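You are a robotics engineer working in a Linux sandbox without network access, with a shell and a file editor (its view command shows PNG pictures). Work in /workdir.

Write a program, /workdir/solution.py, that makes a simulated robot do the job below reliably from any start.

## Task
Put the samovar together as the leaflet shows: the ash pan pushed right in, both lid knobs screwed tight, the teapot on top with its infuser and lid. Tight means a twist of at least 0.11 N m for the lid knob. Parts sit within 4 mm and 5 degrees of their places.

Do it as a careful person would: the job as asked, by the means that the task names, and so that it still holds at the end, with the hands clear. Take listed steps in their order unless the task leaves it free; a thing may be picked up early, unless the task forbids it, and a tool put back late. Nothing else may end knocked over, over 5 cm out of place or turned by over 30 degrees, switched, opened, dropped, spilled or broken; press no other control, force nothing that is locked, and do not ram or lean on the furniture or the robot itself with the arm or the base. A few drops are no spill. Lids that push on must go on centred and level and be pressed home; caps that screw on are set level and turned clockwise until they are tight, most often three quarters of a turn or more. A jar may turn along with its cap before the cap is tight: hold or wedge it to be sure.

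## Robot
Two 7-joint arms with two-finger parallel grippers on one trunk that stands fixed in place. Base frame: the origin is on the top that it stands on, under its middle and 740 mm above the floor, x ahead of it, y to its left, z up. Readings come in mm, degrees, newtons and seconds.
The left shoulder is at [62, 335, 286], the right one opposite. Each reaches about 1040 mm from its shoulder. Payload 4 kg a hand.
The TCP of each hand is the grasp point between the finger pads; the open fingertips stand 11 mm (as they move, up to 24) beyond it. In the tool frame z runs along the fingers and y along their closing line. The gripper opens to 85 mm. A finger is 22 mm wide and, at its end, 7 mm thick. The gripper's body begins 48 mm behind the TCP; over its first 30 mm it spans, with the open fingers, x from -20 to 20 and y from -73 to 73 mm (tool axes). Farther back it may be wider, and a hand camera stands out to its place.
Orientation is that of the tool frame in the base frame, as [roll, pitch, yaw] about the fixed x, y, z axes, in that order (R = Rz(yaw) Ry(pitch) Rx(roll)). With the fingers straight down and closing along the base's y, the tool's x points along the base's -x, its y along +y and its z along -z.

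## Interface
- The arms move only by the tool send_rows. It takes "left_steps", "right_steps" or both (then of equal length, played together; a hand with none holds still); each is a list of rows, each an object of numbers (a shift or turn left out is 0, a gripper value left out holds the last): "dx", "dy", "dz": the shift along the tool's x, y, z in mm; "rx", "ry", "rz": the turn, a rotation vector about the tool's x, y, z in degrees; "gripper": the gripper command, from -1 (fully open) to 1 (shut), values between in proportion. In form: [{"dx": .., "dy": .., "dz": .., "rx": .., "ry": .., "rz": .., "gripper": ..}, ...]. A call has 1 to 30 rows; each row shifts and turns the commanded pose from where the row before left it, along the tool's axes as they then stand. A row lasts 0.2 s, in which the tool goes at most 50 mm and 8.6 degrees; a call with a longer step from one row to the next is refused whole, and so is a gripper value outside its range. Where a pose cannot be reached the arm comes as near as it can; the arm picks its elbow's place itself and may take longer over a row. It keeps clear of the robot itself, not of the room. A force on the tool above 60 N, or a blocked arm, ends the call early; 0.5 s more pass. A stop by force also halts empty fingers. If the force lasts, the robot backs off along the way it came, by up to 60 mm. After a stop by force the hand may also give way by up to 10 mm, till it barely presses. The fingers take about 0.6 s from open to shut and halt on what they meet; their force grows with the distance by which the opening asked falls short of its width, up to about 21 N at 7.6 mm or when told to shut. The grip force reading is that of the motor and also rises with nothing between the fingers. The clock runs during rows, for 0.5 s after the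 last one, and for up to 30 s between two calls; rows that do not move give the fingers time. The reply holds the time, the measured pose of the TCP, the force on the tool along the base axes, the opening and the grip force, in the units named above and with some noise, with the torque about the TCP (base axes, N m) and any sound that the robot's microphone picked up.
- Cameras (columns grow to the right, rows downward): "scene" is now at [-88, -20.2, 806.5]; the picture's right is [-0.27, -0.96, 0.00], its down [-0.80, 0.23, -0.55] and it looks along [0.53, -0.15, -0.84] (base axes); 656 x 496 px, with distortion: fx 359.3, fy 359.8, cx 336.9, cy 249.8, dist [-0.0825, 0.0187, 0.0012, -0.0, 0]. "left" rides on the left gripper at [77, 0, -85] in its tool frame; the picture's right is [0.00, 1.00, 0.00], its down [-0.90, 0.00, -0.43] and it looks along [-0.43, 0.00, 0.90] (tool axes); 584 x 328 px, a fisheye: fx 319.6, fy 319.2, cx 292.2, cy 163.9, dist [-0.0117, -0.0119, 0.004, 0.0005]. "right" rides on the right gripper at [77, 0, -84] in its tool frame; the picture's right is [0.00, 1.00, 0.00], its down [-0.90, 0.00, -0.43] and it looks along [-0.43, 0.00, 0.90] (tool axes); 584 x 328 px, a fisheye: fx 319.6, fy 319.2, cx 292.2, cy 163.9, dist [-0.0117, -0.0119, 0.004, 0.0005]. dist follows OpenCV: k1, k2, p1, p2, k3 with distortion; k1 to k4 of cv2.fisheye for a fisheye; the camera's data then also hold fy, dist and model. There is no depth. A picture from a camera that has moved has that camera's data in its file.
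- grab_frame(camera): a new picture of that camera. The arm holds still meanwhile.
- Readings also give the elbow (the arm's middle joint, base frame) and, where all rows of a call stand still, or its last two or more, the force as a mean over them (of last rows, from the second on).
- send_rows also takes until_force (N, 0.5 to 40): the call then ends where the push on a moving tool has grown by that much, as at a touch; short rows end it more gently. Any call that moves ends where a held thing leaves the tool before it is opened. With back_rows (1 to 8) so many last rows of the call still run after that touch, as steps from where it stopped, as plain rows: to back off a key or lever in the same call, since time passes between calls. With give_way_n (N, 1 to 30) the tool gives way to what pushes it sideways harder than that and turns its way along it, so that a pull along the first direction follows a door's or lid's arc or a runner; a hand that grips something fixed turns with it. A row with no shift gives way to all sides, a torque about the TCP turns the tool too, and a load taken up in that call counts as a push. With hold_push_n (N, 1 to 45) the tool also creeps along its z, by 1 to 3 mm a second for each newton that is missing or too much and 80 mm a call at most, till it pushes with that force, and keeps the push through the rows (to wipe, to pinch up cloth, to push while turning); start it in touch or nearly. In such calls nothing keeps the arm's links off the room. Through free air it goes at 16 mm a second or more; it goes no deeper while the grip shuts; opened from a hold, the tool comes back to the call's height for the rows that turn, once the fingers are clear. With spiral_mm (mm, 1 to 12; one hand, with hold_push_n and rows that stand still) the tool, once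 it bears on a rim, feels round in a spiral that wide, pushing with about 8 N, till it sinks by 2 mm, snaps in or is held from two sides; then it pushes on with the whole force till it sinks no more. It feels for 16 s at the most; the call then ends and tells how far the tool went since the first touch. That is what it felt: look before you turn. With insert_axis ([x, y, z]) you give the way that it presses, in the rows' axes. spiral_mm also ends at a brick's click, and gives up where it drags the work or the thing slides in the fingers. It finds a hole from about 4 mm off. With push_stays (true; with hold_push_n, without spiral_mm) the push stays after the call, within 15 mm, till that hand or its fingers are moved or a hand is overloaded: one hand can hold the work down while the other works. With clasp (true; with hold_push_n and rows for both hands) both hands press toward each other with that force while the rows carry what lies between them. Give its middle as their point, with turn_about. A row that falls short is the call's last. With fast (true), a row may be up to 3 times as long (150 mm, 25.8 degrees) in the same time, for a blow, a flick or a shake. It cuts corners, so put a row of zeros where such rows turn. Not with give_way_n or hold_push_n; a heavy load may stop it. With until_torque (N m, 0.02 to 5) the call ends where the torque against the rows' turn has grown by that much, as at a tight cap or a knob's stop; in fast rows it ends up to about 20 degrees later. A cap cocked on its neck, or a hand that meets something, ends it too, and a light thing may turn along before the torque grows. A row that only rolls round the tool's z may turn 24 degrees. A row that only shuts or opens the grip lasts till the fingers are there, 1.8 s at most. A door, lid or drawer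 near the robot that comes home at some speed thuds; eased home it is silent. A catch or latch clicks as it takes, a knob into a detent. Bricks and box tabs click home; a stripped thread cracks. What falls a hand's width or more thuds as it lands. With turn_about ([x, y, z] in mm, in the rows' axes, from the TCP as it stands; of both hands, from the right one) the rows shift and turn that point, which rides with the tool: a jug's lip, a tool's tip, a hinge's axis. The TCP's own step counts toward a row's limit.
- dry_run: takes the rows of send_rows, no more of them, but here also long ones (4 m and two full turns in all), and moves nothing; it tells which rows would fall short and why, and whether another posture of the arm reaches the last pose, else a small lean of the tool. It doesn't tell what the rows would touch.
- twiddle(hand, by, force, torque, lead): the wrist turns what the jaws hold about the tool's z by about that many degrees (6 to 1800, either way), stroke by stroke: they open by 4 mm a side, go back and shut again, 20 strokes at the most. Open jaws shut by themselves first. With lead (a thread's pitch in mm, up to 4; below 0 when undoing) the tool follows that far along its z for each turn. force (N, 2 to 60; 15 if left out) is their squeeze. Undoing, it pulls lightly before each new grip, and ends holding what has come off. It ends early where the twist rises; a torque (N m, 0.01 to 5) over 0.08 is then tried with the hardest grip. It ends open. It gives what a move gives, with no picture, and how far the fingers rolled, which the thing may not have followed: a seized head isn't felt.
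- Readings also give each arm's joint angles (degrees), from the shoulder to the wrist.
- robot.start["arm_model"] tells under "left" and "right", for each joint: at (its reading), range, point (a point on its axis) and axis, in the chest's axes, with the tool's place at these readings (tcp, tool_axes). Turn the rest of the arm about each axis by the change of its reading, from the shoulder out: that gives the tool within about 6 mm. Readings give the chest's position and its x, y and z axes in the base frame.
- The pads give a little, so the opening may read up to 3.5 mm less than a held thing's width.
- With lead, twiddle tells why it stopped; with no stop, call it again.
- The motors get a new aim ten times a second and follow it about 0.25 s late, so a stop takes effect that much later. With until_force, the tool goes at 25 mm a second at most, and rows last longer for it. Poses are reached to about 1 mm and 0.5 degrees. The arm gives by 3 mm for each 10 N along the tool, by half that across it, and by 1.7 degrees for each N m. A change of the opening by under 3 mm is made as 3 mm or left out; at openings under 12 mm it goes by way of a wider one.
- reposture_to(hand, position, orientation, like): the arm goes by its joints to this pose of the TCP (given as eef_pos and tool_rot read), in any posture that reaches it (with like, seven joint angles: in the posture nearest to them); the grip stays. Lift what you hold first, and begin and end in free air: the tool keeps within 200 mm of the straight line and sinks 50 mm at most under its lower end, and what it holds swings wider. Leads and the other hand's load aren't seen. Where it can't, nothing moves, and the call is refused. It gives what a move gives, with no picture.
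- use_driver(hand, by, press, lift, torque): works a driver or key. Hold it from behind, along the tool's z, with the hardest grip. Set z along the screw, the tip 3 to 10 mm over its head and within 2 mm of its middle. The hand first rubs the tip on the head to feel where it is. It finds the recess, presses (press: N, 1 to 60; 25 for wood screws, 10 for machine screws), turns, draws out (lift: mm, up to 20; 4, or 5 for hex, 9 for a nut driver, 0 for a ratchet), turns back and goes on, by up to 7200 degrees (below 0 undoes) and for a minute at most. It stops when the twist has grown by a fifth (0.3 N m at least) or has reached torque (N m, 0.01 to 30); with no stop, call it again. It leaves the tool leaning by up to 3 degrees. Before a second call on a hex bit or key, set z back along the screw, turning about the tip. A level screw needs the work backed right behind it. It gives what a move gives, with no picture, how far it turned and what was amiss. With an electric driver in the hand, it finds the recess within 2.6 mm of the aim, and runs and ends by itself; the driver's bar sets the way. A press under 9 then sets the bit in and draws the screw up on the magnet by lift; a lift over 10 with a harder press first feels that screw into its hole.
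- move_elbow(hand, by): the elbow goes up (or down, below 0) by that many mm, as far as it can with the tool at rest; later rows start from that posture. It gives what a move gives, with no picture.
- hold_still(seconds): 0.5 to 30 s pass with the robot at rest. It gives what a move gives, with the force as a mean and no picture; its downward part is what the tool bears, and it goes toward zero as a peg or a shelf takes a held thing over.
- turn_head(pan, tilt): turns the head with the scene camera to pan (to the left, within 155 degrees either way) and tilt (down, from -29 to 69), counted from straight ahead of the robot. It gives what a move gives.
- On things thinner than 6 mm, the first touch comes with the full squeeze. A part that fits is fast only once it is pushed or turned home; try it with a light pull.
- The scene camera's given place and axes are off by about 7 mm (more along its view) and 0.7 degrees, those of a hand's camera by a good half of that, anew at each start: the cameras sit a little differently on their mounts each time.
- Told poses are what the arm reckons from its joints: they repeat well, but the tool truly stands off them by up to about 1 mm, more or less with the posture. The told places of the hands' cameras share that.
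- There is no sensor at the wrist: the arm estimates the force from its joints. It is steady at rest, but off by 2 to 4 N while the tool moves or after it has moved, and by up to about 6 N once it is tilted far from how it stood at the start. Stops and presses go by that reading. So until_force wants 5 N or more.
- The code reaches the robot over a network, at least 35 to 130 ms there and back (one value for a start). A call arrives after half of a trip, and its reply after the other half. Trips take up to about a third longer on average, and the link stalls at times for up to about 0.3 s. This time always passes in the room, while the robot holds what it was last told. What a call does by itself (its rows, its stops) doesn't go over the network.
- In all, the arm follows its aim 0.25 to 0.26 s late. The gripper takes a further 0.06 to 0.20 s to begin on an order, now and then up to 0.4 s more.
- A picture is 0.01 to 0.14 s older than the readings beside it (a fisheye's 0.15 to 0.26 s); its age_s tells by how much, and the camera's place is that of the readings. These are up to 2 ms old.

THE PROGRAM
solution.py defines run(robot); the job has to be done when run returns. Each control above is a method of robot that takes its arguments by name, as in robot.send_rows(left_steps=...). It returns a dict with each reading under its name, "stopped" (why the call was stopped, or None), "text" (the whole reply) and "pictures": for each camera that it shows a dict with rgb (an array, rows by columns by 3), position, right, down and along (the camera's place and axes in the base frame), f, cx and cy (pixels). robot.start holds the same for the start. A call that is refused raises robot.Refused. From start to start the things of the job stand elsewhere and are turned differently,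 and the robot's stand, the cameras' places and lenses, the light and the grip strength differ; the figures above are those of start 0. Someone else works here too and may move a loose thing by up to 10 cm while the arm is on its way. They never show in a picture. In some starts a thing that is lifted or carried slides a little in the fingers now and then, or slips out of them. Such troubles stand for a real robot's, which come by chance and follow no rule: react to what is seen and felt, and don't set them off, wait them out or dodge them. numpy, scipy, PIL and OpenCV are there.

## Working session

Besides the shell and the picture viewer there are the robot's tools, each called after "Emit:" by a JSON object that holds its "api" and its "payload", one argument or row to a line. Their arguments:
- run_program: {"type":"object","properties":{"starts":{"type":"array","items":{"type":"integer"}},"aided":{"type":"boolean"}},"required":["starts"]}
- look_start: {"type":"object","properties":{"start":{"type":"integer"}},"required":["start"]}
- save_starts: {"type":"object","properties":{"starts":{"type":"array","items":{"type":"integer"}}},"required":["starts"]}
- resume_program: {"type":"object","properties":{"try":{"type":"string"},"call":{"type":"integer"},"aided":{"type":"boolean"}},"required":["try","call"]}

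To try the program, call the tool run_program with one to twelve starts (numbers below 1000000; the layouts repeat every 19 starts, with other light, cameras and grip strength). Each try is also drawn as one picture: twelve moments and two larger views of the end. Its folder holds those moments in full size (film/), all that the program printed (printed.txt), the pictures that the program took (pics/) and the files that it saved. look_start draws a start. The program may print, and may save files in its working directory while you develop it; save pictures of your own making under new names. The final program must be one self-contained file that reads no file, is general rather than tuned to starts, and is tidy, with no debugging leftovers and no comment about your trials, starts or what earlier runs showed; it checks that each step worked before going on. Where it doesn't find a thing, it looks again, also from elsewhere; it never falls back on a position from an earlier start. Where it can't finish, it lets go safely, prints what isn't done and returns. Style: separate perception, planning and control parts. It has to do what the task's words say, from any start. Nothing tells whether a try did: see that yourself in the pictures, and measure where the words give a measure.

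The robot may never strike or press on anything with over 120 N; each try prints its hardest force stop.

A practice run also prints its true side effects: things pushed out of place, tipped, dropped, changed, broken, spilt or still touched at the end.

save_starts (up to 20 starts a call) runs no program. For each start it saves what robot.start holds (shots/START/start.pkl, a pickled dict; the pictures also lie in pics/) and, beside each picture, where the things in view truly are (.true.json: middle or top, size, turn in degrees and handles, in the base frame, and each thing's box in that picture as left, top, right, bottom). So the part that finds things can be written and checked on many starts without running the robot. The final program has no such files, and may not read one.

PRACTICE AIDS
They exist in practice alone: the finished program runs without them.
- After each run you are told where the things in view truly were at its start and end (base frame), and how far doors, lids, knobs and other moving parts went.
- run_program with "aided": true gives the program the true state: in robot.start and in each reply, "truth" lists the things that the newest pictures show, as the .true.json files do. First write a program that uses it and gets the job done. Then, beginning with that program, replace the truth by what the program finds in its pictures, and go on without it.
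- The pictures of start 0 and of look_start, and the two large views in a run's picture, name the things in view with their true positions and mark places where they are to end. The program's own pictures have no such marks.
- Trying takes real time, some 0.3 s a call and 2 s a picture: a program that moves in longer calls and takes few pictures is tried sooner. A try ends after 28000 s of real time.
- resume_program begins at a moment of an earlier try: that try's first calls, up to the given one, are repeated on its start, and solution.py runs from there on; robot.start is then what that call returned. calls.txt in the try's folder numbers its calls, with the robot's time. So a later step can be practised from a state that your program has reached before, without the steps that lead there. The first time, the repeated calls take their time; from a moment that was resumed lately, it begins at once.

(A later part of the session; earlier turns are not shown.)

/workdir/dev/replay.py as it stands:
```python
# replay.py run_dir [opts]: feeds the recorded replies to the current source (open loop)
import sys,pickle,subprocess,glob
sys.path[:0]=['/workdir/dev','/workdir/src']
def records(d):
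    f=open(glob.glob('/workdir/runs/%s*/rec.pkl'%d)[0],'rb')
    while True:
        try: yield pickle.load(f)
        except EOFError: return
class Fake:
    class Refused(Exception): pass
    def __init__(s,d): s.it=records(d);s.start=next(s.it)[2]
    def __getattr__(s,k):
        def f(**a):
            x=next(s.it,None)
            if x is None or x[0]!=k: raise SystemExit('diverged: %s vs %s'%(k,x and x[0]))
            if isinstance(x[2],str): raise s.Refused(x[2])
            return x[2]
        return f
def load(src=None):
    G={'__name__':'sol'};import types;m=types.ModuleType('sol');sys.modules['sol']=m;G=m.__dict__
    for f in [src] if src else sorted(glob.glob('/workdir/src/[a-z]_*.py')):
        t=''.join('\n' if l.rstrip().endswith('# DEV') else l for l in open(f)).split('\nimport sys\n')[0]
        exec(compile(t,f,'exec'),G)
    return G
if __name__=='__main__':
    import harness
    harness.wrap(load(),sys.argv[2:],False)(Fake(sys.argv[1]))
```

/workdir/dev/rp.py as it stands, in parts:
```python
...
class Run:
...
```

```bash
cd /workdir; cat > /tmp/a.py <<'E'
from rp import *
for run,a,b in (('036_start246',273,285),('036_start225',234,247)):
    R=Run(run)
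    for n in range(a,b):
        k,ar,r=R.L[n]
        if isinstance(r,str): print(n,k,r);continue
        h='left'
        tr=[(t['name'],t['centre'],t['yaw']) for t in r.get('truth',[]) if t['name'] in('boiler lid','samovar boiler','lid knob')] if k=='grab_frame' else ''
        print(n,k,{x:y for x,y in ar.items() if 'steps' not in x},[ (r.get(h+'_eef_pos'),r.get(h+'_tool_rot'),r.get(h+'_opening'),r.get(h+'_contact_force')) for h in ('left','right') if r.get(h+'_eef_pos') and r.get(h+'_eef_pos')[2]<300],r.get('stopped'),tr)
    
E
dev/py /tmp/a.py; W=220 dev/log 036_start225 230 260; cat src/h_control.py
```

```text
273 send_rows {'until_force': 6} [([243.5, 131.7, 217.5], [-180.0, 0.0, 102.6], 21.6, [1.3, -0.9, 0.3])] stopped in row 11 (left hand): the force on the tool changed by as much as was asked; the commanded pose now lies on the row's line, as far along as the tool got 
274 twiddle {'hand': 'left', 'by': 1200, 'torque': 0.19, 'lead': 1.0, 'force': 20} [([241.8, 132.5, 215.6], [-179.5, 0.2, 162.3], 32.3, [0.0, -0.1, -1.3])] None 
275 twiddle {'hand': 'left', 'by': 1200, 'torque': 0.19, 'lead': 1.0, 'force': 20} [([241.1, 145.7, 216.2], [179.6, 0.0, -35.2], 32.3, [0.8, -1.3, 0.1])] the twist at the wrist rose to the torque asked for 
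276 send_rows {} [([241.1, 145.7, 216.2], [179.6, 0.0, -35.2], 35.6, [0.9, -1.3, 0.1])] None 
277 send_rows {} [([242.4, 130.3, 215.9], [179.7, -0.7, -142.0], 36.0, [-7.0, -1.8, 0.6])] None 
278 send_rows {} [([243.1, 130.3, 216.2], [179.9, -0.4, -142.2], 0.0, [-2.7, -1.8, 2.2])] None 
279 send_rows {} [([242.8, 131.7, 216.3], [180.0, -0.4, -142.2], 0.0, [-1.5, -3.4, -0.1])] None 
280 send_rows {} [([242.9, 132.6, 216.2], [180.0, -0.4, -142.2], 36.0, [0.3, -1.0, 0.1])] None 
281 send_rows {} [([242.9, 133.0, 244.3], [180.0, -0.4, -142.2], 36.0, [0.7, -0.1, -1.7])] None 
282 grab_frame {'camera': 'left'} [] None [('samovar boiler', [279.0, 134.0, 90.0], 44.0), ('boiler lid', [311.0, 164.0, 170.0], -160.0), ('lid knob', [260.0, 145.0, 192.0], -109.0), ('lid knob', [398.0, -112.0, 33.0], 37.0)]
283 send_rows {} [([242.7, 132.7, 291.3], [-179.9, -0.4, -142.1], 36.0, [0.5, -0.5, -2.3])] None 
284 grab_frame {'camera': 'left'} [] None [('samovar boiler', [279.0, 134.0, 90.0], 44.0), ('boiler lid', [311.0, 164.0, 170.0], -160.0), ('lid knob', [260.0, 145.0, 192.0], -109.0), ('lid knob', [398.0, -112.0, 33.0], 37.0)]
234 send_rows {'until_force': 6} [([275.6, 160.1, 229.8], [-180.0, 0.3, 111.4], 21.8, [-2.8, -1.1, 3.5])] None 
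235 send_rows {'until_force': 6} [([275.7, 160.0, 218.4], [-180.0, 0.2, 111.4], 21.8, [-0.4, -3.0, 3.6])] stopped in row 10 (left hand): the force on the tool changed by as much as was asked; the commanded pose now lies on the row's line, as far along as the tool got 
236 twiddle {'hand': 'left', 'by': 1200, 'torque': 0.19, 'lead': 1.0, 'force': 20} [([276.3, 159.6, 215.0], [179.7, -0.6, 171.3], 32.6, [-1.7, 0.4, 2.3])] None 
237 twiddle {'hand': 'left', 'by': 1200, 'torque': 0.19, 'lead': 1.0, 'force': 20} [([266.6, 156.0, 218.6], [179.5, 0.1, -21.4], 79.7, [-1.3, -0.3, 2.1])] the twist at the wrist rose to the torque asked for 
238 send_rows {} [([266.6, 156.0, 218.6], [179.5, 0.1, -21.4], 35.8, [-1.5, -0.3, 2.1])] None 
239 send_rows {} [([278.0, 159.0, 218.7], [179.5, 0.1, -39.6], 36.8, [-2.7, -6.0, 2.8])] None 
240 send_rows {} [([278.8, 158.7, 219.8], [179.4, -0.3, -39.7], 17.6, [-0.1, -5.3, 6.0])] None 
241 send_rows {} [([278.4, 158.1, 219.9], [179.6, -0.3, -39.7], 16.6, [2.2, -2.6, 6.7])] None 
242 send_rows {} [([278.4, 158.0, 220.1], [179.3, -0.3, -39.8], 35.8, [-1.1, -0.1, 3.4])] None 
243 send_rows {} [([275.8, 159.2, 246.1], [179.7, 0.0, -39.8], 35.8, [-1.6, 0.1, 2.5])] None 
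244 grab_frame {'camera': 'left'} [] None [('samovar boiler', [270.0, 189.0, 90.0], 145.0), ('boiler lid', [234.0, 213.0, 170.0], -64.0), ('lid knob', [258.0, 163.0, 192.0], -111.0), ('lid knob', [345.0, 15.0, 11.0], 156.0)]
245 send_rows {} [([279.1, 158.8, 294.7], [179.7, -0.2, -39.7], 35.8, [-0.1, -0.9, 2.2])] None 
246 grab_frame {'camera': 'left'} [] None [('samovar boiler', [270.0, 189.0, 90.0], 145.0), ('boiler lid', [234.0, 213.0, 170.0], -64.0), ('lid knob', [258.0, 163.0, 192.0], -111.0), ('lid knob', [345.0, 15.0, 11.0], 156.0)]
[232 t430] send left at [275.4 160.4 232.4] err [-0.2 0.5 -0.5] F [-2.8 0.3 2.1] op 21.8 
[233 t430] in fingers knob 1 [-0. -0.05 -0.02 -0. -0. -0.] 0.89/0.61/0.64 op 21.8 <knob 1 [-0.7 0.7 -0.1] yaw - tilt 0.0/0>
[233 t430] samovar moved [0.23 0.23 0.1] 0.81/0.78/0.90 <boiler [-1.8 2.2 -0.] yaw 0.3 tilt 0.0/0> <lid est-true [-0.4 1.6 0.] yaw -0.5 tilt 0.0/0>
[234 t431] send left at [275.6 160.1 229.8] err [0.3 0.3 -0.1] F [-2.8 -1.1 3.5] op 21.8 
[235 t434] send left at [275.7 160. 218.4] err [0.4 0.2 6.4] F [-0.4 -3. 3.6] op 21.8 STOP
[235 t434] inserted knob 1 short 3.5
[236 t496] twiddle [276.3 159.6 215.] [18. 4. -21. 122. 2. 56. 149.] {'stopped': None, 'time_s': 496.2, 'fingers rolled': 1020.0, 'strokes': 6}
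[237 t545] twiddle [266.6 156. 218.6] [23. 2. -17. 123. 0. 55. -18.] {'stopped': 'the twist at the wrist rose to the torque asked for', 'time_s': 545.3, 'fingers rolled': 191.0, 'strokes': 4}
[246 t554] Trouble: the samovar is not where it was
[247 t558] send left at [279.2 158.7 360.2] err [0.8 -0.1 0.] F [-0.9 -0.6 1.5] op 35.8 
[250 t563] sight samovar scene True 0.94/0.77/0.85 <boiler [-0.1 0.7 -0.] yaw 0.0 tilt 0.0/0>
[250 t563] LOOK AT [235.45 213.76 212.86]
[252 t571] sight samovar left True 0.93/0.80/0.74 <boiler [-1.8 1.9 -0.] yaw 0.1 tilt 0.0/0>
[252 t571] STATE knob 1
[252 t571] LOOK AT [280.89 172.49 184.83]
[256 t584] samovar moved [-0.43 0.07 0.18] 0.80/0.70/0.87 <boiler [-1.4 1.7 -0.] yaw 0.2 tilt 0.0/0> <lid est-true [-0.6 1. 0.] yaw 21.8 tilt 0.0/0>
[256 t584] Trouble: the knob 1 is not at its seat
[256 t584] STATE knob 1
[257 t584] review scene changed [] missing ['knob 1']
[257 t584] LOOK AT [360. 150. 12.]
[259 t587] review left changed [] missing ['knob 1']
[259 t587] LOOK AT [80. 185. 12.]
from g_plan import *  # DEV
from f_watch import *  # DEV

# ======================================================================================
# Control
# ======================================================================================


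class Rig:
    """The robot's controls, with poses as matrices."""

    def __init__(self, robot):
        self.robot, self.reading = robot, robot.start
        chest = pose(self.reading["chest position"], np.array(self.reading["chest axes"]).T)
        self.arms = {hand: Arm(self.reading["arm_model"][hand], chest) for hand in HANDS}
        self.aims = {hand: self.tool(hand) for hand in HANDS}  # the commanded poses, from which rows go on

    def call(self, control, **arguments):
        """Runs a control and returns why it stopped early, if it did."""
        try:
            self.reading = getattr(self.robot, control)(**arguments)
        except self.robot.Refused as refusal:
            raise Trouble(f"{control} was refused: {refusal}") from refusal
        return self.reading["stopped"]

    def move(self, hand, aim, control, arguments):
        stopped = self.call(control, **arguments)
        distance, angle = gap(aim, self.tool(hand))
        if not stopped and ("out of reach" in self.reading["text"] or control == "reposture_to" and (distance > 6 or angle > 4)):
            stopped = "the arm fell short"
            self.arms[hand].shun(self.posture(hand))
        self.aims[hand] = self.tool(hand) if stopped else aim
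        return stopped

    def posture(self, hand):
        return np.array(self.reading[f"{hand}_joint angles"], float)

    def postures(self):
        return {hand: self.posture(hand) for hand in HANDS}

    def tool(self, hand):
        R = Rotation.from_euler("xyz", self.reading[f"{hand}_tool_rot"], degrees=True).as_matrix()
        return pose(self.reading[f"{hand}_eef_pos"], R)

    def opening(self, hand):
        return self.reading[f"{hand}_opening"]

    def force(self, hand):
        return np.array(self.reading[f"{hand}_contact_force"], float)

    def bodies(self):
        return {hand: (arm.balls(self.posture(hand), self.opening(hand)), self.tool(hand), self.opening(hand))
                for hand, arm in self.arms.items()}

    def open_to(self, hand, opening):
        self.call("send_rows", **{f"{hand}_steps": [{"gripper": float(np.clip(1 - opening / 42.5, -1, 1))}]})

    def line(self, hand, target, step=25.0, **options):
        """Moves the tool straight to a pose, by about that many mm a row."""
        start = self.aims[hand]
        distance, angle = gap(start, target)
        count = int(np.clip(np.ceil(max(distance / step, angle / 5)), 1, 30))
        poses = [between(start, target, i / count) for i in range(count + 1)]
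        moves = [inverse(a) @ b for a, b in zip(poses, poses[1:])]
        rows = [dict(zip(("dx", "dy", "dz", "rx", "ry", "rz"), map(float, [*m[:3, 3], *rotvec(m[:3, :3])]))) for m in moves]
        return self.move(hand, target, "send_rows", {f"{hand}_steps": rows, **options})

    def feel(self, hand, target, step=5.0, force=8.0, near=0.0):
        """Moves towards a pose till the tool bears on something. Unless that is near the pose, it tries once more."""
        last = None
        for _ in range(4):
            stopped, here = self.line(hand, target, step, until_force=force), self.tool(hand)
            if not stopped or gap(here, target)[0] < near or (last is not None and gap(last, here)[0] < 1.5):
                break
            last = here
        return stopped

    def roll_to(self, hand, angle):
        """Turns the last joint alone to that angle."""
        return self.swing_to(hand, np.append(self.posture(hand)[:6], angle))

    def swing_to(self, hand, q):
        """Goes to a posture by the joints."""
        T = self.arms[hand].tool_pose(q)
        angles = Rotation.from_matrix(T[:3, :3]).as_euler("xyz", degrees=True)
        return self.move(hand, T, "reposture_to", dict(hand=hand, position=T[:3, 3].tolist(), orientation=angles.tolist(), like=q.tolist()))

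    def twiddle(self, hand, **options):
        stopped = self.call("twiddle", hand=hand, **options)
        self.aims[hand] = self.tool(hand)
        return stopped

    def frame(self, camera):
        return self.robot.grab_frame(camera=camera)["pictures"][camera]
```

```bash
cd /workdir; grep -h "twiddle" runs/03[3-6]*/trace.txt | sed 's/ \+/ /g' | awk '{print}' | sed "s/'stopped': //; s/the twist at the wrist rose to the torque asked for/TQ/; s/'time_s': [0-9.]*, //" | cut -c1-150 | head -90
```

```text
[258 t569 c115] twiddle [381.4 162.6 215.7] [-11. 21. -50. 108. 19. 60. 141.] {None, 'fingers rolled': 1030.0, 'strokes': 6}
[259 t583 c115] twiddle [380.9 163.2 215.5] [-15. 23. -58. 108. 23. 62. 131.] {'TQ', 'fingers rolled': 44.0, 'strokes': 2}
[342 t794 c141] twiddle [422. 265.7 214.7] [-23. 19. -42. 108. 15. 59. 145.] {None, 'fingers rolled': 1030.0, 'strokes': 6}
[343 t809 c141] twiddle [421.2 261.1 215.3] [-29. 22. -53. 107. 21. 61. 131.] {'TQ', 'fingers rolled': 48.0, 'strokes': 2}
[224 t456 c71] twiddle [423.3 21.8 213.9] [ 9. 39. -54. 86. 32. 73. 132.] {None, 'fingers rolled': 1030.0, 'strokes': 6}
[225 t470 c71] twiddle [422.1 19.4 213.5] [ 10. 38. -52. 86. 31. 72. 127.] {'TQ', 'fingers rolled': 32.0, 'strokes': 2}
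[307 t661 c85] twiddle [343.3 94.4 214.3] [ -2. 24. -57. 107. 23. 62. 136.] {None, 'fingers rolled': 1030.0, 'strokes': 6}
[308 t675 c85] twiddle [345.6 95.2 213.8] [ -3. 25. -58. 107. 24. 62. 132.] {'TQ', 'fingers rolled': 42.0, 'strokes': 2}
[288 t618 c97] twiddle [389.7 228.5 213.6] [-19. 16. -44. 112. 13. 57. 147.] {None, 'fingers rolled': 1030.0, 'strokes': 6}
[289 t634 c97] twiddle [395.9 230.9 213.4] [-31. 23. -63. 110. 24. 60. 137.] {'TQ', 'fingers rolled': 55.0, 'strokes': 2}
[350 t800 c102] twiddle [439.3 130.9 214.4] [ -7. 32. -54. 96. 27. 67. 134.] {None, 'fingers rolled': 1030.0, 'strokes': 6}
[351 t813 c102] twiddle [437.8 131.4 214.7] [ -7. 31. -52. 96. 26. 66. 129.] {'TQ', 'fingers rolled': 42.0, 'strokes': 2}
[257 t528 c82] twiddle [465.6 125.6 214.2] [ 60. 48. 29. 54. -21. 83. -150.] {None, 'fingers rolled': 1030.0, 'strokes': 6}
[258 t550 c82] twiddle [464.4 128.6 213.8] [ 44. 47. -12. 53. 8. 81. 19.] {'TQ', 'fingers rolled': 41.0, 'strokes': 2}
[317 t712 c91] twiddle [568.8 161.6 215.9] [ -5. 42. -46. 74. 30. 75. 138.] {None, 'fingers rolled': 1030.0, 'strokes': 6}
[318 t734 c91] twiddle [569.2 159.5 215.7] [ 10. 36. -15. 75. 9. 70. 29.] {'TQ', 'fingers rolled': 43.0, 'strokes': 3}
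[481 t991 c245] twiddle [292.7 187.6 213.8] [ 14. 3. -19. 123. 2. 54. 148.] {None, 'fingers rolled': 1020.0, 'strokes': 6}
[482 t1014 c245] twiddle [292.9 188.3 213.5] [ 20. 3. -12. 123. 1. 54. -27.] {'TQ', 'fingers rolled': 42.0, 'strokes': 2}
[536 t1160 c250] twiddle [362.7 272.3 214.6] [-11. 8. -24. 118. 4. 55. 155.] {None, 'fingers rolled': 1030.0, 'strokes': 6}
[537 t1182 c250] twiddle [364. 269.8 214. ] [ 7. 7. -5. 118. 1. 54. -26.] {'TQ', 'fingers rolled': 42.0, 'strokes': 2}
[269 t548 c69] twiddle [204.8 159.6 214.6] [ 42. -4. -7. 129. -0. 56. 159.] {None, 'fingers rolled': 1030.0, 'strokes': 6}
[270 t570 c69] twiddle [203.7 158.1 213.6] [ 29. -4. -19. 129. -2. 55. -25.] {'TQ', 'fingers rolled': 41.0, 'strokes': 2}
[255 t506 c59] twiddle [361.1 232.6 216. ] [ 70. 51. 24. 46. -18. 85. -151.] {None, 'fingers rolled': 1030.0, 'strokes': 6}
[256 t528 c59] twiddle [360.4 232.6 215.9] [ 57. 51. -14. 46. 11. 84. 25.] {'TQ', 'fingers rolled': 32.0, 'strokes': 2}
[314 t673 c65] twiddle [366.9 340.2 215.8] [-18. 8. -18. 118. 3. 56. 156.] {None, 'fingers rolled': 1030.0, 'strokes': 6}
[315 t695 c65] twiddle [367.5 339.8 215.4] [ -1. 6. 1. 118. 0. 55. -29.] {'TQ', 'fingers rolled': 32.0, 'strokes': 2}
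[638 t1270 c481] twiddle [245.9 131.2 214.6] [ 19. 3. -28. 123. 2. 54. 158.] {None, 'fingers rolled': 1030.0, 'strokes': 6}
[639 t1292 c481] twiddle [246.6 131.5 214.1] [ 26. 2. -20. 123. 0. 54. -25.] {'TQ', 'fingers rolled': 42.0, 'strokes': 2}
[670 t1406 c483] twiddle [341.2 186.6 213.8] [ -5. 10. -35. 117. 6. 55. 153.] {None, 'fingers rolled': 1030.0, 'strokes': 6}
[671 t1422 c483] twiddle [340.3 183.8 213.6] [-25. 17. -64. 116. 18. 57. 134.] {'TQ', 'fingers rolled': 48.0, 'strokes': 2}
[297 t663 c142] twiddle [ 446.5 -149. 215.1] [ 36. 52. -41. 52. 32. 84. 145.] {None, 'fingers rolled': 1030.0, 'strokes': 6}
[298 t686 c142] twiddle [ 447.3 -150.2 215.1] [ 50. 46. -3. 54. 3. 80. -24.] {'TQ', 'fingers rolled': 41.0, 'strokes': 2}
[385 t916 c167] twiddle [ 379. -237.1 216.8] [ 32. 9. 18. 115. -4. 56. -156.] {None, 'fingers rolled': 1030.0, 'strokes': 6}
[386 t938 c167] twiddle [ 378.2 -235.4 216.5] [ 11. 10. -6. 114. 1. 56. 21.] {'TQ', 'fingers rolled': 42.0, 'strokes': 2}
[249 t514 c88] twiddle [ 515.7 -105.2 215.1] [ 48. 34. 37. 82. -22. 71. -143.] {None, 'fingers rolled': 1030.0, 'strokes': 6}
[250 t535 c88] twiddle [ 517.2 -105.7 214.9] [ 32. 31. 10. 82. -6. 68. -35.] {'TQ', 'fingers rolled': 53.0, 'strokes': 3}
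[337 t729 c102] twiddle [ 519.1 -216.8 215.2] [ 39. 30. 40. 90. -21. 68. -141.] {None, 'fingers rolled': 1030.0, 'strokes': 6}
[338 t751 c102] twiddle [ 516.7 -214.9 214.8] [ 28. 28. 21. 89. -10. 66. -32.] {'TQ', 'fingers rolled': 51.0, 'strokes': 3}
[257 t504 c71] twiddle [232.2 110.2 214. ] [ 23. 5. -30. 121. 3. 55. 147.] {None, 'fingers rolled': 1020.0, 'strokes': 6}
[258 t526 c71] twiddle [232.1 110.2 213.9] [ 33. 4. -20. 122. 2. 55. -27.] {'TQ', 'fingers rolled': 42.0, 'strokes': 2}
[316 t685 c75] twiddle [335.9 143.7 214.7] [ -2. 15. -44. 113. 12. 58. 146.] {None, 'fingers rolled': 1030.0, 'strokes': 6}
[317 t699 c75] twiddle [335.3 140.4 214.3] [ -9. 18. -55. 112. 18. 59. 134.] {'TQ', 'fingers rolled': 36.0, 'strokes': 2}
[305 t563 c72] twiddle [312.3 202.1 216.1] [ 77. 44. 27. 61. -18. 80. -149.] {None, 'fingers rolled': 1030.0, 'strokes': 6}
[306 t586 c72] twiddle [314.6 200.9 216.4] [ 57. 44. -16. 60. 11. 78. 17.] {'TQ', 'fingers rolled': 48.0, 'strokes': 2}
[370 t758 c78] twiddle [405. 140. 215.9] [ 67. 43. 30. 62. -20. 79. -148.] {None, 'fingers rolled': 1030.0, 'strokes': 6}
[371 t781 c78] twiddle [404. 140.2 217. ] [ 47. 43. -14. 62. 9. 78. 16.] {'TQ', 'fingers rolled': 41.0, 'strokes': 2}
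[236 t496 c65] twiddle [276.3 159.6 215. ] [ 18. 4. -21. 122. 2. 56. 149.] {None, 'fingers rolled': 1020.0, 'strokes': 6}
[237 t545 c65] twiddle [266.6 156. 218.6] [ 23. 2. -17. 123. 0. 55. -18.] {'TQ', 'fingers rolled': 191.0, 'strokes': 4}
[256 t524 c73] twiddle [403. 62.8 215.9] [ 67. 35. 32. 79. -18. 72. -146.] {None, 'fingers rolled': 1030.0, 'strokes': 6}
[257 t547 c73] twiddle [404.3 62.9 216. ] [ 54. 33. 9. 79. -5. 69. -34.] {'TQ', 'fingers rolled': 41.0, 'strokes': 3}
[345 t768 c103] twiddle [441.1 -38.1 215.5] [ 18. 44. -51. 74. 33. 78. 136.] {None, 'fingers rolled': 1030.0, 'strokes': 6}
[346 t790 c103] twiddle [439.3 -39.1 214.8] [ 32. 36. -21. 75. 12. 71. 27.] {'TQ', 'fingers rolled': 50.0, 'strokes': 3}
[377 t787 c157] twiddle [405.4 147.5 214.7] [-10. 26. -53. 103. 23. 63. 137.] {None, 'fingers rolled': 1030.0, 'strokes': 6}
[378 t802 c157] twiddle [402.5 148.2 215. ] [-10. 26. -54. 103. 23. 63. 131.] {'TQ', 'fingers rolled': 48.0, 'strokes': 2}
[461 t996 c167] twiddle [426.4 253.3 213.4] [-21. 21. -43. 106. 17. 60. 142.] {None, 'fingers rolled': 1030.0, 'strokes': 6}
[462 t1010 c167] twiddle [429.3 251.5 213.1] [-27. 24. -54. 106. 23. 61. 131.] {'TQ', 'fingers rolled': 53.0, 'strokes': 2}
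[305 t600 c108] twiddle [425.6 23.5 217.5] [ 7. 38. -55. 87. 31. 71. 133.] {None, 'fingers rolled': 1030.0, 'strokes': 6}
[306 t623 c108] twiddle [423. 22.6 216.8] [ 23. 29. -25. 88. 12. 65. 33.] {'TQ', 'fingers rolled': 51.0, 'strokes': 3}
[387 t797 c119] twiddle [344.2 95.1 215.4] [ 73. 33. 29. 82. -17. 69. -147.] {None, 'fingers rolled': 1030.0, 'strokes': 6}
[388 t819 c119] twiddle [345.8 96.6 215.1] [ 61. 32. 8. 81. -5. 68. -36.] {'TQ', 'fingers rolled': 53.0, 'strokes': 3}
[282 t535 c81] twiddle [397.1 231.4 214. ] [-17. 17. -42. 110. 13. 58. 146.] {None, 'fingers rolled': 1030.0, 'strokes': 6}
[283 t559 c81] twiddle [403.1 229.3 214.2] [-13. 17. -37. 109. 13. 58. 41.] {'TQ', 'fingers rolled': 61.0, 'strokes': 3}
[343 t724 c84] twiddle [434. 129.5 216.8] [ -8. 31. -55. 97. 28. 67. 135.] {None, 'fingers rolled': 1030.0, 'strokes': 6}
[344 t738 c84] twiddle [434.2 129.3 216.6] [ -7. 30. -53. 97. 26. 66. 129.] {'TQ', 'fingers rolled': 32.0, 'strokes': 2}
[264 t540 c78] twiddle [475.6 101.8 215.6] [ 59. 45. 30. 59. -21. 80. -148.] {None, 'fingers rolled': 1030.0, 'strokes': 6}
[265 t562 c78] twiddle [474.2 102.9 215.1] [ 41. 45. -12. 57. 8. 79. 20.] {'TQ', 'fingers rolled': 32.0, 'strokes': 2}
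[329 t717 c90] twiddle [572.6 156.3 217.2] [ -5. 43. -45. 73. 29. 76. 139.] {None, 'fingers rolled': 1030.0, 'strokes': 6}
[330 t739 c90] twiddle [572.9 153.1 217.2] [ 10. 36. -15. 74. 9. 71. 31.] {'TQ', 'fingers rolled': 43.0, 'strokes': 3}
[276 t550 c98] twiddle [271.2 250.6 215. ] [ 23. -4. 2. 129. 1. 56. 160.] {None, 'fingers rolled': 1030.0, 'strokes': 6}
[277 t573 c98] twiddle [272.7 250.5 214.9] [ 12. -4. -8. 129. 0. 55. -27.] {'TQ', 'fingers rolled': 42.0, 'strokes': 2}
[334 t714 c101] twiddle [323.8 152.7 215.7] [ 76. 38. 27. 72. -18. 74. -146.] {None, 'fingers rolled': 1030.0, 'strokes': 6}
[335 t736 c101] twiddle [321.8 152. 215.6] [ 59. 37. -3. 71. 1. 72. -39.] {'TQ', 'fingers rolled': 43.0, 'strokes': 3}
[242 t490 c66] twiddle [274.5 157.9 214.1] [ 17. 4. -23. 122. 2. 56. 148.] {None, 'fingers rolled': 1020.0, 'strokes': 6}
[243 t513 c66] twiddle [273.5 157. 213.6] [ 25. 4. -14. 122. 1. 55. -28.] {'TQ', 'fingers rolled': 42.0, 'strokes': 2}
[320 t673 c73] twiddle [191.3 229.2 215.8] [ 54. -14. 13. 136. 4. 58. 134.] {None, 'fingers rolled': 1010.0, 'strokes': 6}
[321 t696 c73] twiddle [193. 229.7 215.4] [ 46. -13. 7. 136. 2. 58. 37.] {'TQ', 'fingers rolled': 72.0, 'strokes': 3}
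[254 t501 c58] twiddle [352. 239.3 215.5] [ 71. 51. 23. 45. -18. 86. -151.] {None, 'fingers rolled': 1030.0, 'strokes': 6}
[255 t524 c58] twiddle [349.4 239.5 215. ] [ 59. 51. -12. 44. 9. 85. 17.] {'TQ', 'fingers rolled': 42.0, 'strokes': 2}
[313 t675 c63] twiddle [348.5 349.2 215.4] [-13. 5. -10. 121. 1. 55. 160.] {None, 'fingers rolled': 1030.0, 'strokes': 6}
[314 t696 c63] twiddle [348.8 348.4 214.9] [ -2. 4. 2. 121. -0. 55. -26.] {'TQ', 'fingers rolled': 41.0, 'strokes': 2}
[274 t526 c70] twiddle [241.8 132.5 215.6] [ 21. 2. -26. 123. 1. 54. 150.] {None, 'fingers rolled': 1020.0, 'strokes': 6}
[275 t562 c70] twiddle [241.1 145.7 216.2] [ 22. 1. -22. 124. -0. 55. -10.] {'TQ', 'fingers rolled': 188.0, 'strokes': 4}
```

```bash
cd /workdir; cat > /tmp/a.py <<'E'
from rp import *
for run,ns in (('036_start246',(271,274,275,282)),('036_start225',(233,236,237,244))):
    R=Run(run)
    for n in ns:
        k,ar,r=R.L[n]
        tr=[(t['name'],t['centre'],t['yaw']) for t in r.get('truth',[]) if t['name'] in('boiler lid','samovar boiler','lid knob')]
        print(n,k,tr)
        if k=='twiddle': print(r['text'][:1500].replace('\n',' | '))
E
dev/py /tmp/a.py; grep -n "twiddle" runs/036_start246/calls.txt | head; grep -n "knob" src/c_parts.py | head -30
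```

```text
271 grab_frame [('samovar boiler', [253.0, 140.0, 90.0], 38.0), ('boiler lid', [288.0, 165.0, 170.0], -143.0), ('lid knob', [245.0, 132.0, 209.0], -92.0), ('lid knob', [398.0, -112.0, 33.0], 37.0)]
274 twiddle [('samovar boiler', [254.0, 136.0, 90.0], 39.0), ('boiler lid', [289.0, 163.0, 170.0], -145.0), ('lid knob', [244.0, 132.0, 192.0], -31.0), ('lid knob', [398.0, -112.0, 33.0], 37.0)]
time_s: 526.3 | left_eef_pos: [241.8, 132.5, 215.6] | left_tool_rot: [-179.5, 0.2, 162.3] | left_contact_force: [0.0, -0.1, -1.3] | left_mean force: [0.1, -0.23, -1.29] | left_wrist_torque: [0.03, 0.03, 0.04] | left_opening: 32.3 | left_grasp_force: 0.1 | left_joint angles: [21.3, 2.2, -26.1, 123.2, 0.8, 54.4, 149.9] | left_elbow: [75.0, 331.0, 705.8] | right_eef_pos: [447.0, -469.5, 439.1] | right_tool_rot: [179.8, -0.1, 69.9] | right_contact_force: [-1.4, 1.3, -2.5] | right_mean force: [-1.39, 1.31, -2.46] | right_wrist_torque: [-0.13, 0.03, -0.18] | right_opening: 59.2 | right_grasp_force: 0.1 | right_joint angles: [-19.7, 13.8, 0.5, 66.2, -0.3, 99.8, 90.1] | right_elbow: [153.0, -369.1, 694.0] | chest position: [0.1, -0.1, 285.9] | chest axes: [[1.0, 0.0, 0.0], [0.0, 1.0, 0.0], [0.0, 0.0, 1.0]] | head pan, tilt: [6.3, 60.4] | fingers rolled: 1020.0 | strokes: 6
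275 twiddle [('samovar boiler', [254.0, 136.0, 90.0], 39.0), ('boiler lid', [288.0, 164.0, 170.0], -165.0), ('lid knob', [235.0, 150.0, 192.0], -114.0), ('lid knob', [398.0, -112.0, 33.0], 37.0)]
time_s: 562.5 | left_eef_pos: [241.1, 145.7, 216.2] | left_tool_rot: [179.6, 0.0, -35.2] | left_contact_force: [0.8, -1.3, 0.1] | left_mean force: [0.76, -1.46, 0.15] | left_wrist_torque: [0.16, 0.1, -0.08] | left_opening: 32.3 | left_grasp_force: 0.0 | left_joint angles: [22.4, 0.8, -22.4, 124.4, -0.1, 54.8, -9.5] | left_elbow: [65.0, 333.9, 707.1] | right_eef_pos: [447.0, -469.5, 439.1] | right_tool_rot: [179.8, -0.1, 69.9] | right_contact_force: [-1.5, 1.3, -2.4] | right_mean force: [-1.49, 1.25, -2.49] | right_wrist_torque: [-0.16, 0.02, -0.17] | right_opening: 59.2 | right_grasp_force: 0.0 | right_joint angles: [-19.7, 13.8, 0.5, 66.2, -0.3, 99.8, 90.1] | right_elbow: [153.0, -369.1, 694.0] | chest position: [0.1, -0.1, 285.9] | chest axes: [[1.0, 0.0, 0.0], [0.0, 1.0, 0.0], [0.0, 0.0, 1.0]] | head pan, tilt: [6.3, 60.4] | fingers rolled: 188.0 | strokes: 4 | stopped: the twist at the wrist rose to the torque asked for
282 grab_frame [('samovar boiler', [279.0, 134.0, 90.0], 44.0), ('boiler lid', [311.0, 164.0, 170.0], -160.0), ('lid knob', [260.0, 145.0, 192.0], -109.0), ('lid knob', [398.0, -112.0, 33.0], 37.0)]
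233 grab_frame [('samovar boiler', [267.0, 165.0, 90.0], 140.0), ('boiler lid', [232.0, 192.0, 170.0], -37.0), ('lid knob', [276.0, 160.0, 209.0], -84.0), ('lid knob', [345.0, 15.0, 11.0], 156.0)]
236 twiddle [('samovar boiler', [267.0, 165.0, 90.0], 140.0), ('boiler lid', [234.0, 194.0, 170.0], -39.0), ('lid knob', [277.0, 159.0, 192.0], -24.0), ('lid knob', [345.0, 15.0, 11.0], 156.0)]
time_s: 496.2 | left_eef_pos: [276.3, 159.6, 215.0] | left_tool_rot: [179.7, -0.6, 171.3] | left_contact_force: [-1.7, 0.4, 2.3] | left_mean force: [-1.62, 0.32, 2.3] | left_wrist_torque: [-0.04, 0.01, -0.08] | left_opening: 32.6 | left_grasp_force: 0.1 | left_joint angles: [18.0, 3.8, -20.9, 121.6, 1.6, 55.5, 148.9] | left_elbow: [86.0, 328.1, 706.1] | right_eef_pos: [447.0, -469.6, 438.9] | right_tool_rot: [-179.9, -0.1, 70.2] | right_contact_force: [-0.3, -1.2, -1.2] | right_mean force: [-0.36, -1.21, -1.2] | right_wrist_torque: [0.18, 0.04, 0.09] | right_opening: 35.5 | right_grasp_force: 0.0 | right_joint angles: [-18.7, 14.0, 2.0, 66.0, -0.6, 100.1, 90.7] | right_elbow: [155.1, -368.0, 693.8] | chest position: [-0.1, -0.1, 285.9] | chest axes: [[1.0, 0.0, 0.0], [0.0, 1.0, 0.0], [0.0, 0.0, 1.0]] | head pan, tilt: [7.1, 63.1] | fingers rolled: 1020.0 | strokes: 6
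237 twiddle [('samovar boiler', [270.0, 183.0, 90.0], 143.0), ('boiler lid', [235.0, 209.0, 170.0], -66.0), ('lid knob', [257.0, 159.0, 192.0], -113.0), ('lid knob', [345.0, 15.0, 11.0], 156.0)]
time_s: 545.3 | left_eef_pos: [266.6, 156.0, 218.6] | left_tool_rot: [179.5, 0.1, -21.4] | left_contact_force: [-1.3, -0.3, 2.1] | left_mean force: [-0.95, -0.27, 2.03] | left_wrist_torque: [-0.01, 0.2, -0.07] | left_opening: 79.7 | left_grasp_force: 0.1 | left_joint angles: [22.6, 2.1, -17.0, 122.6, 0.1, 55.4, -18.3] | left_elbow: [75.3, 329.8, 706.1] | right_eef_pos: [447.0, -469.6, 438.9] | right_tool_rot: [-179.9, -0.1, 70.2] | right_contact_force: [-0.2, -1.1, -1.0] | right_mean force: [-0.25, -1.15, -1.06] | right_wrist_torque: [0.16, 0.04, 0.09] | right_opening: 35.5 | right_grasp_force: 0.0 | right_joint angles: [-18.7, 14.0, 2.0, 66.0, -0.6, 100.1, 90.7] | right_elbow: [155.1, -368.0, 693.8] | chest position: [-0.1, -0.1, 285.9] | chest axes: [[1.0, 0.0, 0.0], [0.0, 1.0, 0.0], [0.0, 0.0, 1.0]] | head pan, tilt: [7.1, 63.1] | fingers rolled: 191.0 | strokes: 4 | stopped: the twist at the wrist rose to the torque asked for
244 grab_frame [('samovar boiler', [270.0, 189.0, 90.0], 145.0), ('boiler lid', [234.0, 213.0, 170.0], -64.0), ('lid knob', [258.0, 163.0, 192.0], -111.0), ('lid knob', [345.0, 15.0, 11.0], 156.0)]
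274:274 526.3 s twiddle
275:275 562.5 s twiddle
70:    knob=Shape().lathe([(0, 8, HOLLOW), (3.5, 8, HOLLOW), (3.5, 0, BRASS), (8.4, 0, BRASS), (8.4, 11.4, BLACK),
89:REPEATS = dict(boiler=1, pan=1, handle=2, insert=ROUND, lid=2, knob=ROUND, ring=ROUND, teapot=1, infuser=ROUND,
94:             pan=[BLACK, BROWN], insert=[IRON, HOLLOW], infuser=[IRON], knob=[BLACK, BRASS], handle=[BROWN, BRASS])
102:    lid=[(0, 0), (180, 0)], knob=[(0, 0), (0, 90), (0, 180)], ring=[(0, 0), (0, 90)],
234:    knob=grips_at((0, 0, 22), 21.4, [(6, 0), (6, -5), (3, -4)]) + grips_by_the_ends(32.8),
260:    Seat("knob 1", "lid", (-STUD, 0, 175.0), 12, thread=3.1),
261:    Seat("knob 2", "lid", (STUD, 0, 175.0), 12, thread=3.1),
```

```bash
cd /workdir; sed -n 60,272p src/c_parts.py
```

```text
BOILER_TOP = 163.0
MOAT = 22.3, 68.0, 68.0  # the water space round the boiler's chimney
LEAFLET_FACE = shift(y=-96.5) @ turn(X, 62)
BLOCK = np.array([80, 22, 15.2])
TABLE_DEPTH = 860.0
SHAPES = dict(
    boiler=boiler_shape(), pan=pan_shape(), handle=handle_shape(), lid=lid_shape(), teapot=teapot_shape(),
    leaflet=leaflet_shape(),
    insert=Shape().lathe([(0, 0, IRON), (16.5, 0, IRON), (18.1, 2.8, IRON), (18.1, 90, IRON), (22.5, 90, IRON),
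                          (22.5, 100.4, IRON), (21.2, 102, IRON), (15, 102, HOLLOW), (15, 5, HOLLOW), (0, 5, HOLLOW)]),
    knob=Shape().lathe([(0, 8, HOLLOW), (3.5, 8, HOLLOW), (3.5, 0, BRASS), (8.4, 0, BRASS), (8.4, 11.4, BLACK),
                        (10.8, 14.6, BLACK), (10.8, 28.4, BLACK), (8.1, 32.8, BLACK), (0, 32.8, BLACK)]),
    ring=Shape().lathe([(24.5, 0, BRASS), (28.8, 0, BRASS), (28.8, 31.9, BRASS), (25.1, 31.9, BRASS), (24.5, 0, BRASS)]),
    infuser=Shape().lathe([(0, 0, STEEL), (17.4, 0, STEEL), (21, 5.8, STEEL), (21, 39, STEEL), (25.8, 39, STEEL),
                           (25.8, 50.5, STEEL), (19.1, 50.5, IRON), (19.1, 4, STEEL), (0, 4, STEEL)]),
    potlid=Shape().lathe([(0, 0, TEAL), (18, 0, TEAL), (18, 6, TEAL), (26, 6, TEAL), (26, 7.6, TEAL),
                          (17.2, 12, TEAL), (7.4, 13.8, BLACK), (7.4, 27.2, BLACK), (5, 30.3, BLACK), (0, 30.3, BLACK)]),
    block=Shape().box(BLOCK * (-1, -1, 0), BLOCK, WOOD).lathe(
        [(9.8, 15.2, WOOD), (9.8, 30, WOOD), (5.6, 30, BROWN), (5.6, 17, BROWN), (0, 17, BROWN)], (-56, 0, 0)),
    mast=Shape().tube([(0, 0, 0), (0, 0, 42)], [52, 52], ANY).box((-130, -27, 42), (92, 27, 102), ANY)
    .tube([(-15, 0, 100), (-160, 0, 720)], [30, 30], ANY),
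    head=Shape().tube([(-110, 0, 700), (-110, 0, 900)], [90, 90], ANY),
    wall=Shape().box((-1500, 0, 0), (1500, 400, 1500), ANY),
)
for each in SHAPES.values():
    each.done()

# How often a part looks the same in one turn about its own axis.
ROUND = 24
REPEATS = dict(boiler=1, pan=1, handle=2, insert=ROUND, lid=2, knob=ROUND, ring=ROUND, teapot=1, infuser=ROUND,
               potlid=ROUND, block=1, leaflet=1)

# The materials that give a thing away.
SIGNS = dict(boiler=[COPPER, BRASS, HOLLOW, IRON], lid=[COPPER], block=[WOOD], teapot=[TEAL], potlid=[TEAL], ring=[BRASS],
             pan=[BLACK, BROWN], insert=[IRON, HOLLOW], infuser=[IRON], knob=[BLACK, BRASS], handle=[BROWN, BRASS])

# The turns about the vertical by which a thing is easily mistaken.
FLIPS = dict(boiler=(0, 90, 180, 270), teapot=(0, 180), block=(0, 180), pan=(0, 180))

# The ways that a part can rest on the table, as turns about its x and y axes; the first is upright.
RESTS = dict(
    pan=[(0, 0), (-90, 0), (187, 0), (-90, 83), (-90, -83)], handle=[(0, 0), (0, 99), (0, 180)], insert=[(0, 0), (0, 87), (0, 180)],
    lid=[(0, 0), (180, 0)], knob=[(0, 0), (0, 90), (0, 180)], ring=[(0, 0), (0, 90)],
    teapot=[(0, 0), (105, 0), (-105, 0), (180, 0)], infuser=[(0, 0), (0, 82), (0, 180)], potlid=[(0, 0), (0, 133)],
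    boiler=[(0, 0)], block=[(0, 0)], leaflet=[(0, 0)],
)

# The ways that a part can be put down. The teapot's lid rights itself from a small tilt.
PUTS = dict(RESTS, potlid=[(0, 0), (0, 25), (0, 133)])


def resting(kind, rest, x=0.0, y=0.0, yaw=0.0, floor=0.0):
    """The pose of a part that rests in that way with its middle over (x, y)."""
    R = rotation(Z, yaw) @ rotation(Y, rest[1]) @ rotation(X, rest[0])
    middle = R @ SHAPES[kind].centre
    return pose((x - middle[0], y - middle[1], floor - (SHAPES[kind].hull @ R[2]).min()), R)


def all_rests(kind):
    """Ways to rest that are spread evenly over all that a part can take when it leans on something."""
    if REPEATS[kind] == ROUND:
        return [(0, tilt) for tilt in range(20, 161, 28)]
    return [(137.5 * i, float(np.degrees(np.arcsin(s)))) for i, s in enumerate(np.linspace(0.97, -0.97, 40)[:40 // REPEATS[kind]])]


def alike(kind, T):
    """All poses in which the part looks and works as it does at T."""
    return np.array([T @ turn(Z, 360 * i / REPEATS[kind]) for i in range(REPEATS[kind])])


def nearest_alike(kind, T, near):
    """Of the poses in which the part looks and works as it does at T, the one that is turned most like near."""
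    if REPEATS[kind] == ROUND:
        return pose(T[:3, 3], swing(near[:3, 2], T[:3, 2]) @ near[:3, :3])
    return min(alike(kind, T), key=lambda each: gap(each, near)[1])


def finger_tip(opening):
    """How far the fingertips stand beyond the TCP."""
    return np.sqrt(57.0 ** 2 - (opening / 2 - 6.2) ** 2) - 33.0


# The straight edges of a pad that its hand's camera sees, from the middle of its inner face's tip.
PAD_LINES = np.array([[(-11, 0.12, -35), (-11, 0.12, -7)], [(-5, 0, 0.13), (5, 0, 0.13)],
                      [(9.5, 1, -0.85), (9.5, 6, -0.85)], [(11, 1.8, -35), (11, 1.8, -6)],
                      [(11, 6.75, -35), (11, 6.75, -6)], [(11, 1.5, -37.22), (11, 6.5, -37.22)]])


def fingers_shape(opening):
    """What a hand's camera sees of its own gripper, in the tool's frame."""
    s, y, tip = Shape(), opening / 2, finger_tip(opening)
    for side in (1, -1):
        s.box((-11, side * y, tip - 37.5), (11, side * (y + 7), tip), BLACK)
        s.box((-9, side * (y + 7), tip - 52), (9, side * (y + 14), tip - 6), BLACK)
        s.box((-19.5, side * (y - 1), tip - 56), (19.5, side * (y + 13), tip - 38), BLACK)
        coupler = shift(0, side * (y + 17), tip - 48) @ turn(X, side * (36 - opening / 3))
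        s.box((-14, -11, -45), (14, 11, 6), BLACK, coupler)
        knuckle = shift(0, side * (y + 6), tip - 45) @ turn(X, -side * np.degrees(np.arcsin((y - 6.2) / 57)))
        s.box((-20, -8, -57), (20, 8, 0), BLACK, knuckle)
    return s.done()


@dataclass(eq=False)
class Grip:
    T: np.ndarray  # the tool in the part's frame
    width: float
    lean: float  # of the tool from the part's axis
    spread: float  # the opening with which the hand comes and goes
    cost: float
    blind: bool = False  # the hand's camera can't tell how the part lies in the fingers
    give: float = 4.0  # by how much the opening may differ from the width


def lean_cost(lean):
    return abs(lean) * (0.5 if lean > 0 else 0.8)


def grips_at(point, width, holds, headings=(0,), leans=range(-165, 181, 15)):
    """Grips across a point. Each hold says how far from the pads' tips and middles the point lies."""
    found = []
    for yaw, lean, (rank, (depth, aside)) in itertools.product(headings, leans, enumerate(holds)):
        side = np.sign(np.sin(np.radians(2 * lean)).round(6))
        if side or not aside:
            T = pose(point, rotation(Z, yaw)) @ turn(Y, 180 + lean) @ shift(aside * side, 0, depth - finger_tip(width))
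            cost = 6 * rank + lean_cost(lean)
            found += [Grip(T, width, lean, width + 14, cost), Grip(T, width, lean, width + 7, cost + 20)]
    return found


def grips_by_the_ends(length):
    """Grips for a short round part that lies too close to something to be taken by its sides."""
    T = shift(z=length / 2) @ turn(X, 90) @ turn(Y, 90)
    return [Grip(T @ shift(z=depth - finger_tip(length)), length, 90, length + 10, 110) for depth in (6, 3)]


def rough_grips(kind, T):
    """Grips from all sides about the middle of a part that lies at T. It may turn as the fingers shut."""
    found = []
    for yaw, lean, depth in itertools.product(range(0, 360, 20), (0, 20, -20, 40, -40), (5, 0)):
        tool = inverse(T) @ pose(apply(T, SHAPES[kind].centre), rotation(Z, yaw)) @ turn(Y, 180 + lean)
        across = apply(inverse(tool), SHAPES[kind].hull)[:, 1]
        width = np.ptp(across)
        if width < 78:
            tool = tool @ shift(0, across.min() + width / 2, depth - finger_tip(width))
            found.append(Grip(tool, width, lean, width + 7, width + 0.3 * abs(lean) - 3 * depth, True, max(width - 6, 4)))
    return sorted(found, key=lambda grip: grip.cost)


def pan_grips():
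    """Next to the pan's front plate, the fingers can't slip far when they push."""
    near, far = (grips_at((0, y, 15), 14, [(8, 0), (5, 0)], (90, -90)) for y in (-19, -29))
    for grip in near + far:
        grip.blind = grip.T[1, 0] < -0.3
        grip.cost += 10 * grip.blind + 30 * (grip in far)
    return near + far


def handle_grips():
    """A handle that lies flat leaves room for no more than the pads' tips or corners; upside down, it offers its pin."""
    good = grips_at((0, 0, 37), 29.3, [(8, 0), (5, 0)], leans=range(-75, 76, 15))
    scant = grips_at((0, 0, 32), 29.3, [(3, -8)], leans=(45, -45, 60, -60, 75, -75))
    scant += grips_at((0, 0, 35), 29.3, [(2.5, 0)], leans=(90, -90))
    scant += grips_at((0, 0, 5), 9.4, [(3, -5)], leans=(120, -120, 135, -135, 150, -150))
    return good + [replace(grip, cost=grip.cost + 12) for grip in scant]


# Grips on the boiler's rim, across from its slot.
RIM = [Grip(shift(0, 70.3, 152) @ turn(Z, yaw) @ turn(Y, 180 + lean) @ shift(z=10 - finger_tip(6)), 6, lean, 28, 0.3 * abs(lean))
       for yaw in (0, 180) for lean in (0, 25, -25, 50)]
GRIPS = dict(
    pan=pan_grips(),
    handle=handle_grips(),
    insert=grips_at((0, 0, 96), 45, [(5.5, 0), (3, 0)]),
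    lid=grips_at((0, 0, 23.5), 55.3, [(5.5, 0), (3, 0), (3, 4)], range(0, 180, 15), range(-60, 61, 15)),
    knob=grips_at((0, 0, 22), 21.4, [(6, 0), (6, -5), (3, -4)]) + grips_by_the_ends(32.8),
    ring=grips_at((0, 0, 19), 57.6, [(10, 0), (6, 0)]),
    teapot=grips_at((0, 0, 66.5), 51.6, [(5, 0), (3, 0)], range(0, 360, 15), range(-60, 61, 15)),
    infuser=grips_at((0, 0, 45), 51.6, [(5, 0), (3, 0)]),
    potlid=grips_at((0, 0, 22), 14.8, [(6, 0), (3.5, 0), (3, 4)]) + grips_at((0, 0, 7), 52, [(6, 0)], leans=(75, 90, -75, -90)),
)


@dataclass
class Seat:
    """Where a part belongs, in the frame of the boiler, and how it goes in."""
    name: str
    on: str
    place: tuple
    depth: float
    way: tuple = (0, 0, -1)
    thread: float = 0.0  # how far it is screwed on after it bears
    play: float = 0.0  # how far off its carrier's middle it surely goes in
    proof: float = 0.28  # how well its model must suit a picture to tell it from the empty seat


SEATS = [
    Seat("pan", "boiler", (0, -70, 15.7), 63, (0, 1, 0)),
    Seat("handle", "boiler", (-120, 0, 66.4), 20),
    Seat("insert", "boiler", (0, 0, 90.2), 90, proof=0.42),
    Seat("lid", "boiler", (0, 0, 154.3), 22),
    Seat("knob 1", "lid", (-STUD, 0, 175.0), 12, thread=3.1),
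    Seat("knob 2", "lid", (STUD, 0, 175.0), 12, thread=3.1),
    Seat("ring", "insert", (0, 0, 184.1), 7, play=1.2),
    Seat("teapot", "ring", (0, 0, 210.3), 5.7, play=0.6),
    Seat("infuser", "teapot", (0, 0, 242.9), 39, play=0.8, proof=0.47),
    Seat("potlid", "infuser", (0, 0, 287.9), 5.5, play=0.5, proof=0.54),
]
SEAT_OF = {seat.name: seat for seat in SEATS}
PLACES = {"boiler": np.eye(4), **{seat.name: pose(seat.place) for seat in SEATS}}


def kind_of(name):
    return name.split()[0]
```

```bash
cd /workdir; sed -n '/^class World/,$p' src/d_body.py; grep -n "class World" src/*.py
```

```text
class World:
    """What is known to stand where."""
    things: dict = field(default_factory=lambda: {"mast": np.eye(4), "head": np.eye(4)})
    table: tuple = None  # its pose and its half sizes
    fitted: set = field(default_factory=set)  # the parts that are at their seats

    def changed(self, **poses):
        """A copy with some things elsewhere, or without those given as None."""
        things = {name: T for name, T in {**self.things, **poses}.items() if T is not None}
        return World(things, self.table, self.fitted)

    def middle(self, name):
        return apply(self.things[name], SHAPES[kind_of(name)].centre)

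    def samovar(self, boiler=None):
        """The poses of the boiler and of all that is fitted to it, if need be for another pose of the boiler."""
        change = np.eye(4) if boiler is None else boiler @ inverse(self.things["boiler"])
        return {name: change @ self.things[name] for name in ("boiler", *sorted(self.fitted))}

    def goal(self, seat):
        """Where a part is to sit: as near to its place on the boiler as the part that carries it lets it be."""
        boiler = self.things["boiler"]
        carrier = nearest_alike(seat.on, self.things[seat.on], boiler @ PLACES[seat.on])
        off = (apply(carrier @ inverse(PLACES[seat.on]), seat.place) - apply(boiler, seat.place)) * (1, 1, 0)
        return moved(boiler @ pose(seat.place), unit(off) * max(0.0, np.linalg.norm(off) - seat.play))

    def offset(self, seat):
        """How a part lies in the frame of its goal."""
        goal = self.goal(seat)
        return inverse(goal) @ nearest_alike(kind_of(seat.name), self.things[seat.name], goal)

    def is_fast(self, seat):
        """Whether a part sticks in its slot or on its thread, so that it can't be lifted."""
        if kind_of(seat.name) not in ("pan", "knob") or seat.on not in self.samovar():
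            return False
        offset = self.offset(seat)
        aside, out = np.linalg.norm(np.cross(offset[:3, 3], seat.way)), -offset[:3, 3] @ seat.way
        return aside < 6 and out < seat.depth - 5 and gap(offset, np.eye(4))[1] < 15

    def turn_lid_with(self, seat):
        """Turns the lid and its knobs to where this knob was seen."""
        lid = self.things["lid"]
        was, seen = (heading(T[:3, 3] - lid[:3, 3]) for T in (self.goal(seat), self.things[seat.name]))
        self.things["lid"] = lid @ turn(Z, seen - was)
        self.things.update({each.name: self.goal(each) for each in SEATS if each.thread and each.name in self.fitted and each != seat})

    def top(self):
        """The top of the samovar."""
        height = max(apply(T, SHAPES[kind_of(name)].skin)[:, 2].max() for name, T in self.samovar().items())
        return apply(self.things["boiler"], height * Z)

    def inside_table(self, points):
        T, half = self.table
        return (half - np.abs(apply(inverse(T), points)[..., :2])).min(-1)

    def floor(self, points):
        """The height of what a loose part would rest on at these points."""
        if "block" not in self.things:
            return np.zeros(points.shape[:-1])
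        return BLOCK[2] * (np.abs(apply(inverse(self.things["block"]), points)[..., :2]) < BLOCK[:2]).all(-1)

    def floors_about(self, point, span):
        return np.unique(self.floor(point + span * np.mgrid[-1:2, -1:2, 0:1].reshape(3, -1).T))

    def has_place(self, name, T):
        """Whether a thing at that pose would rest on the table or the block, clear of the others."""
        shape, others = SHAPES[kind_of(name)], self.changed(**{name: None})
        points = apply(T, np.vstack([shape.skin, shape.centre]))
        borne = np.abs(others.floors_about(points[-1], 5) - points[:, 2].min()).min() < 5
        room = others.room(points[:, None], 0.0)
        return borne and self.inside_table(points[-1]) > -10 and room.min() > -6 and np.median(room) > 2

    def room(self, centres, radii, enough=40.0, table=True):
        """The least gap between each set of balls and the table or the things on it."""
        points, radii = centres.reshape(-1, 3), np.broadcast_to(radii, centres.shape[:-1]).ravel()
        d = np.minimum(points[:, 2] - radii + (0 if table else enough), enough)
        for name, T in self.things.items():
            shape = SHAPES[kind_of(name)]
            near = np.flatnonzero(np.sum((points - self.middle(name)) ** 2, 1) < (shape.radius + radii + enough) ** 2)
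            if len(near):
                d[near] = np.minimum(d[near], shape.distance((points[near] - T[:3, 3]) @ T[:3, :3]) - radii[near])
        return d.reshape(centres.shape[:-1]).min(-1)
src/d_body.py:131:class World:
```

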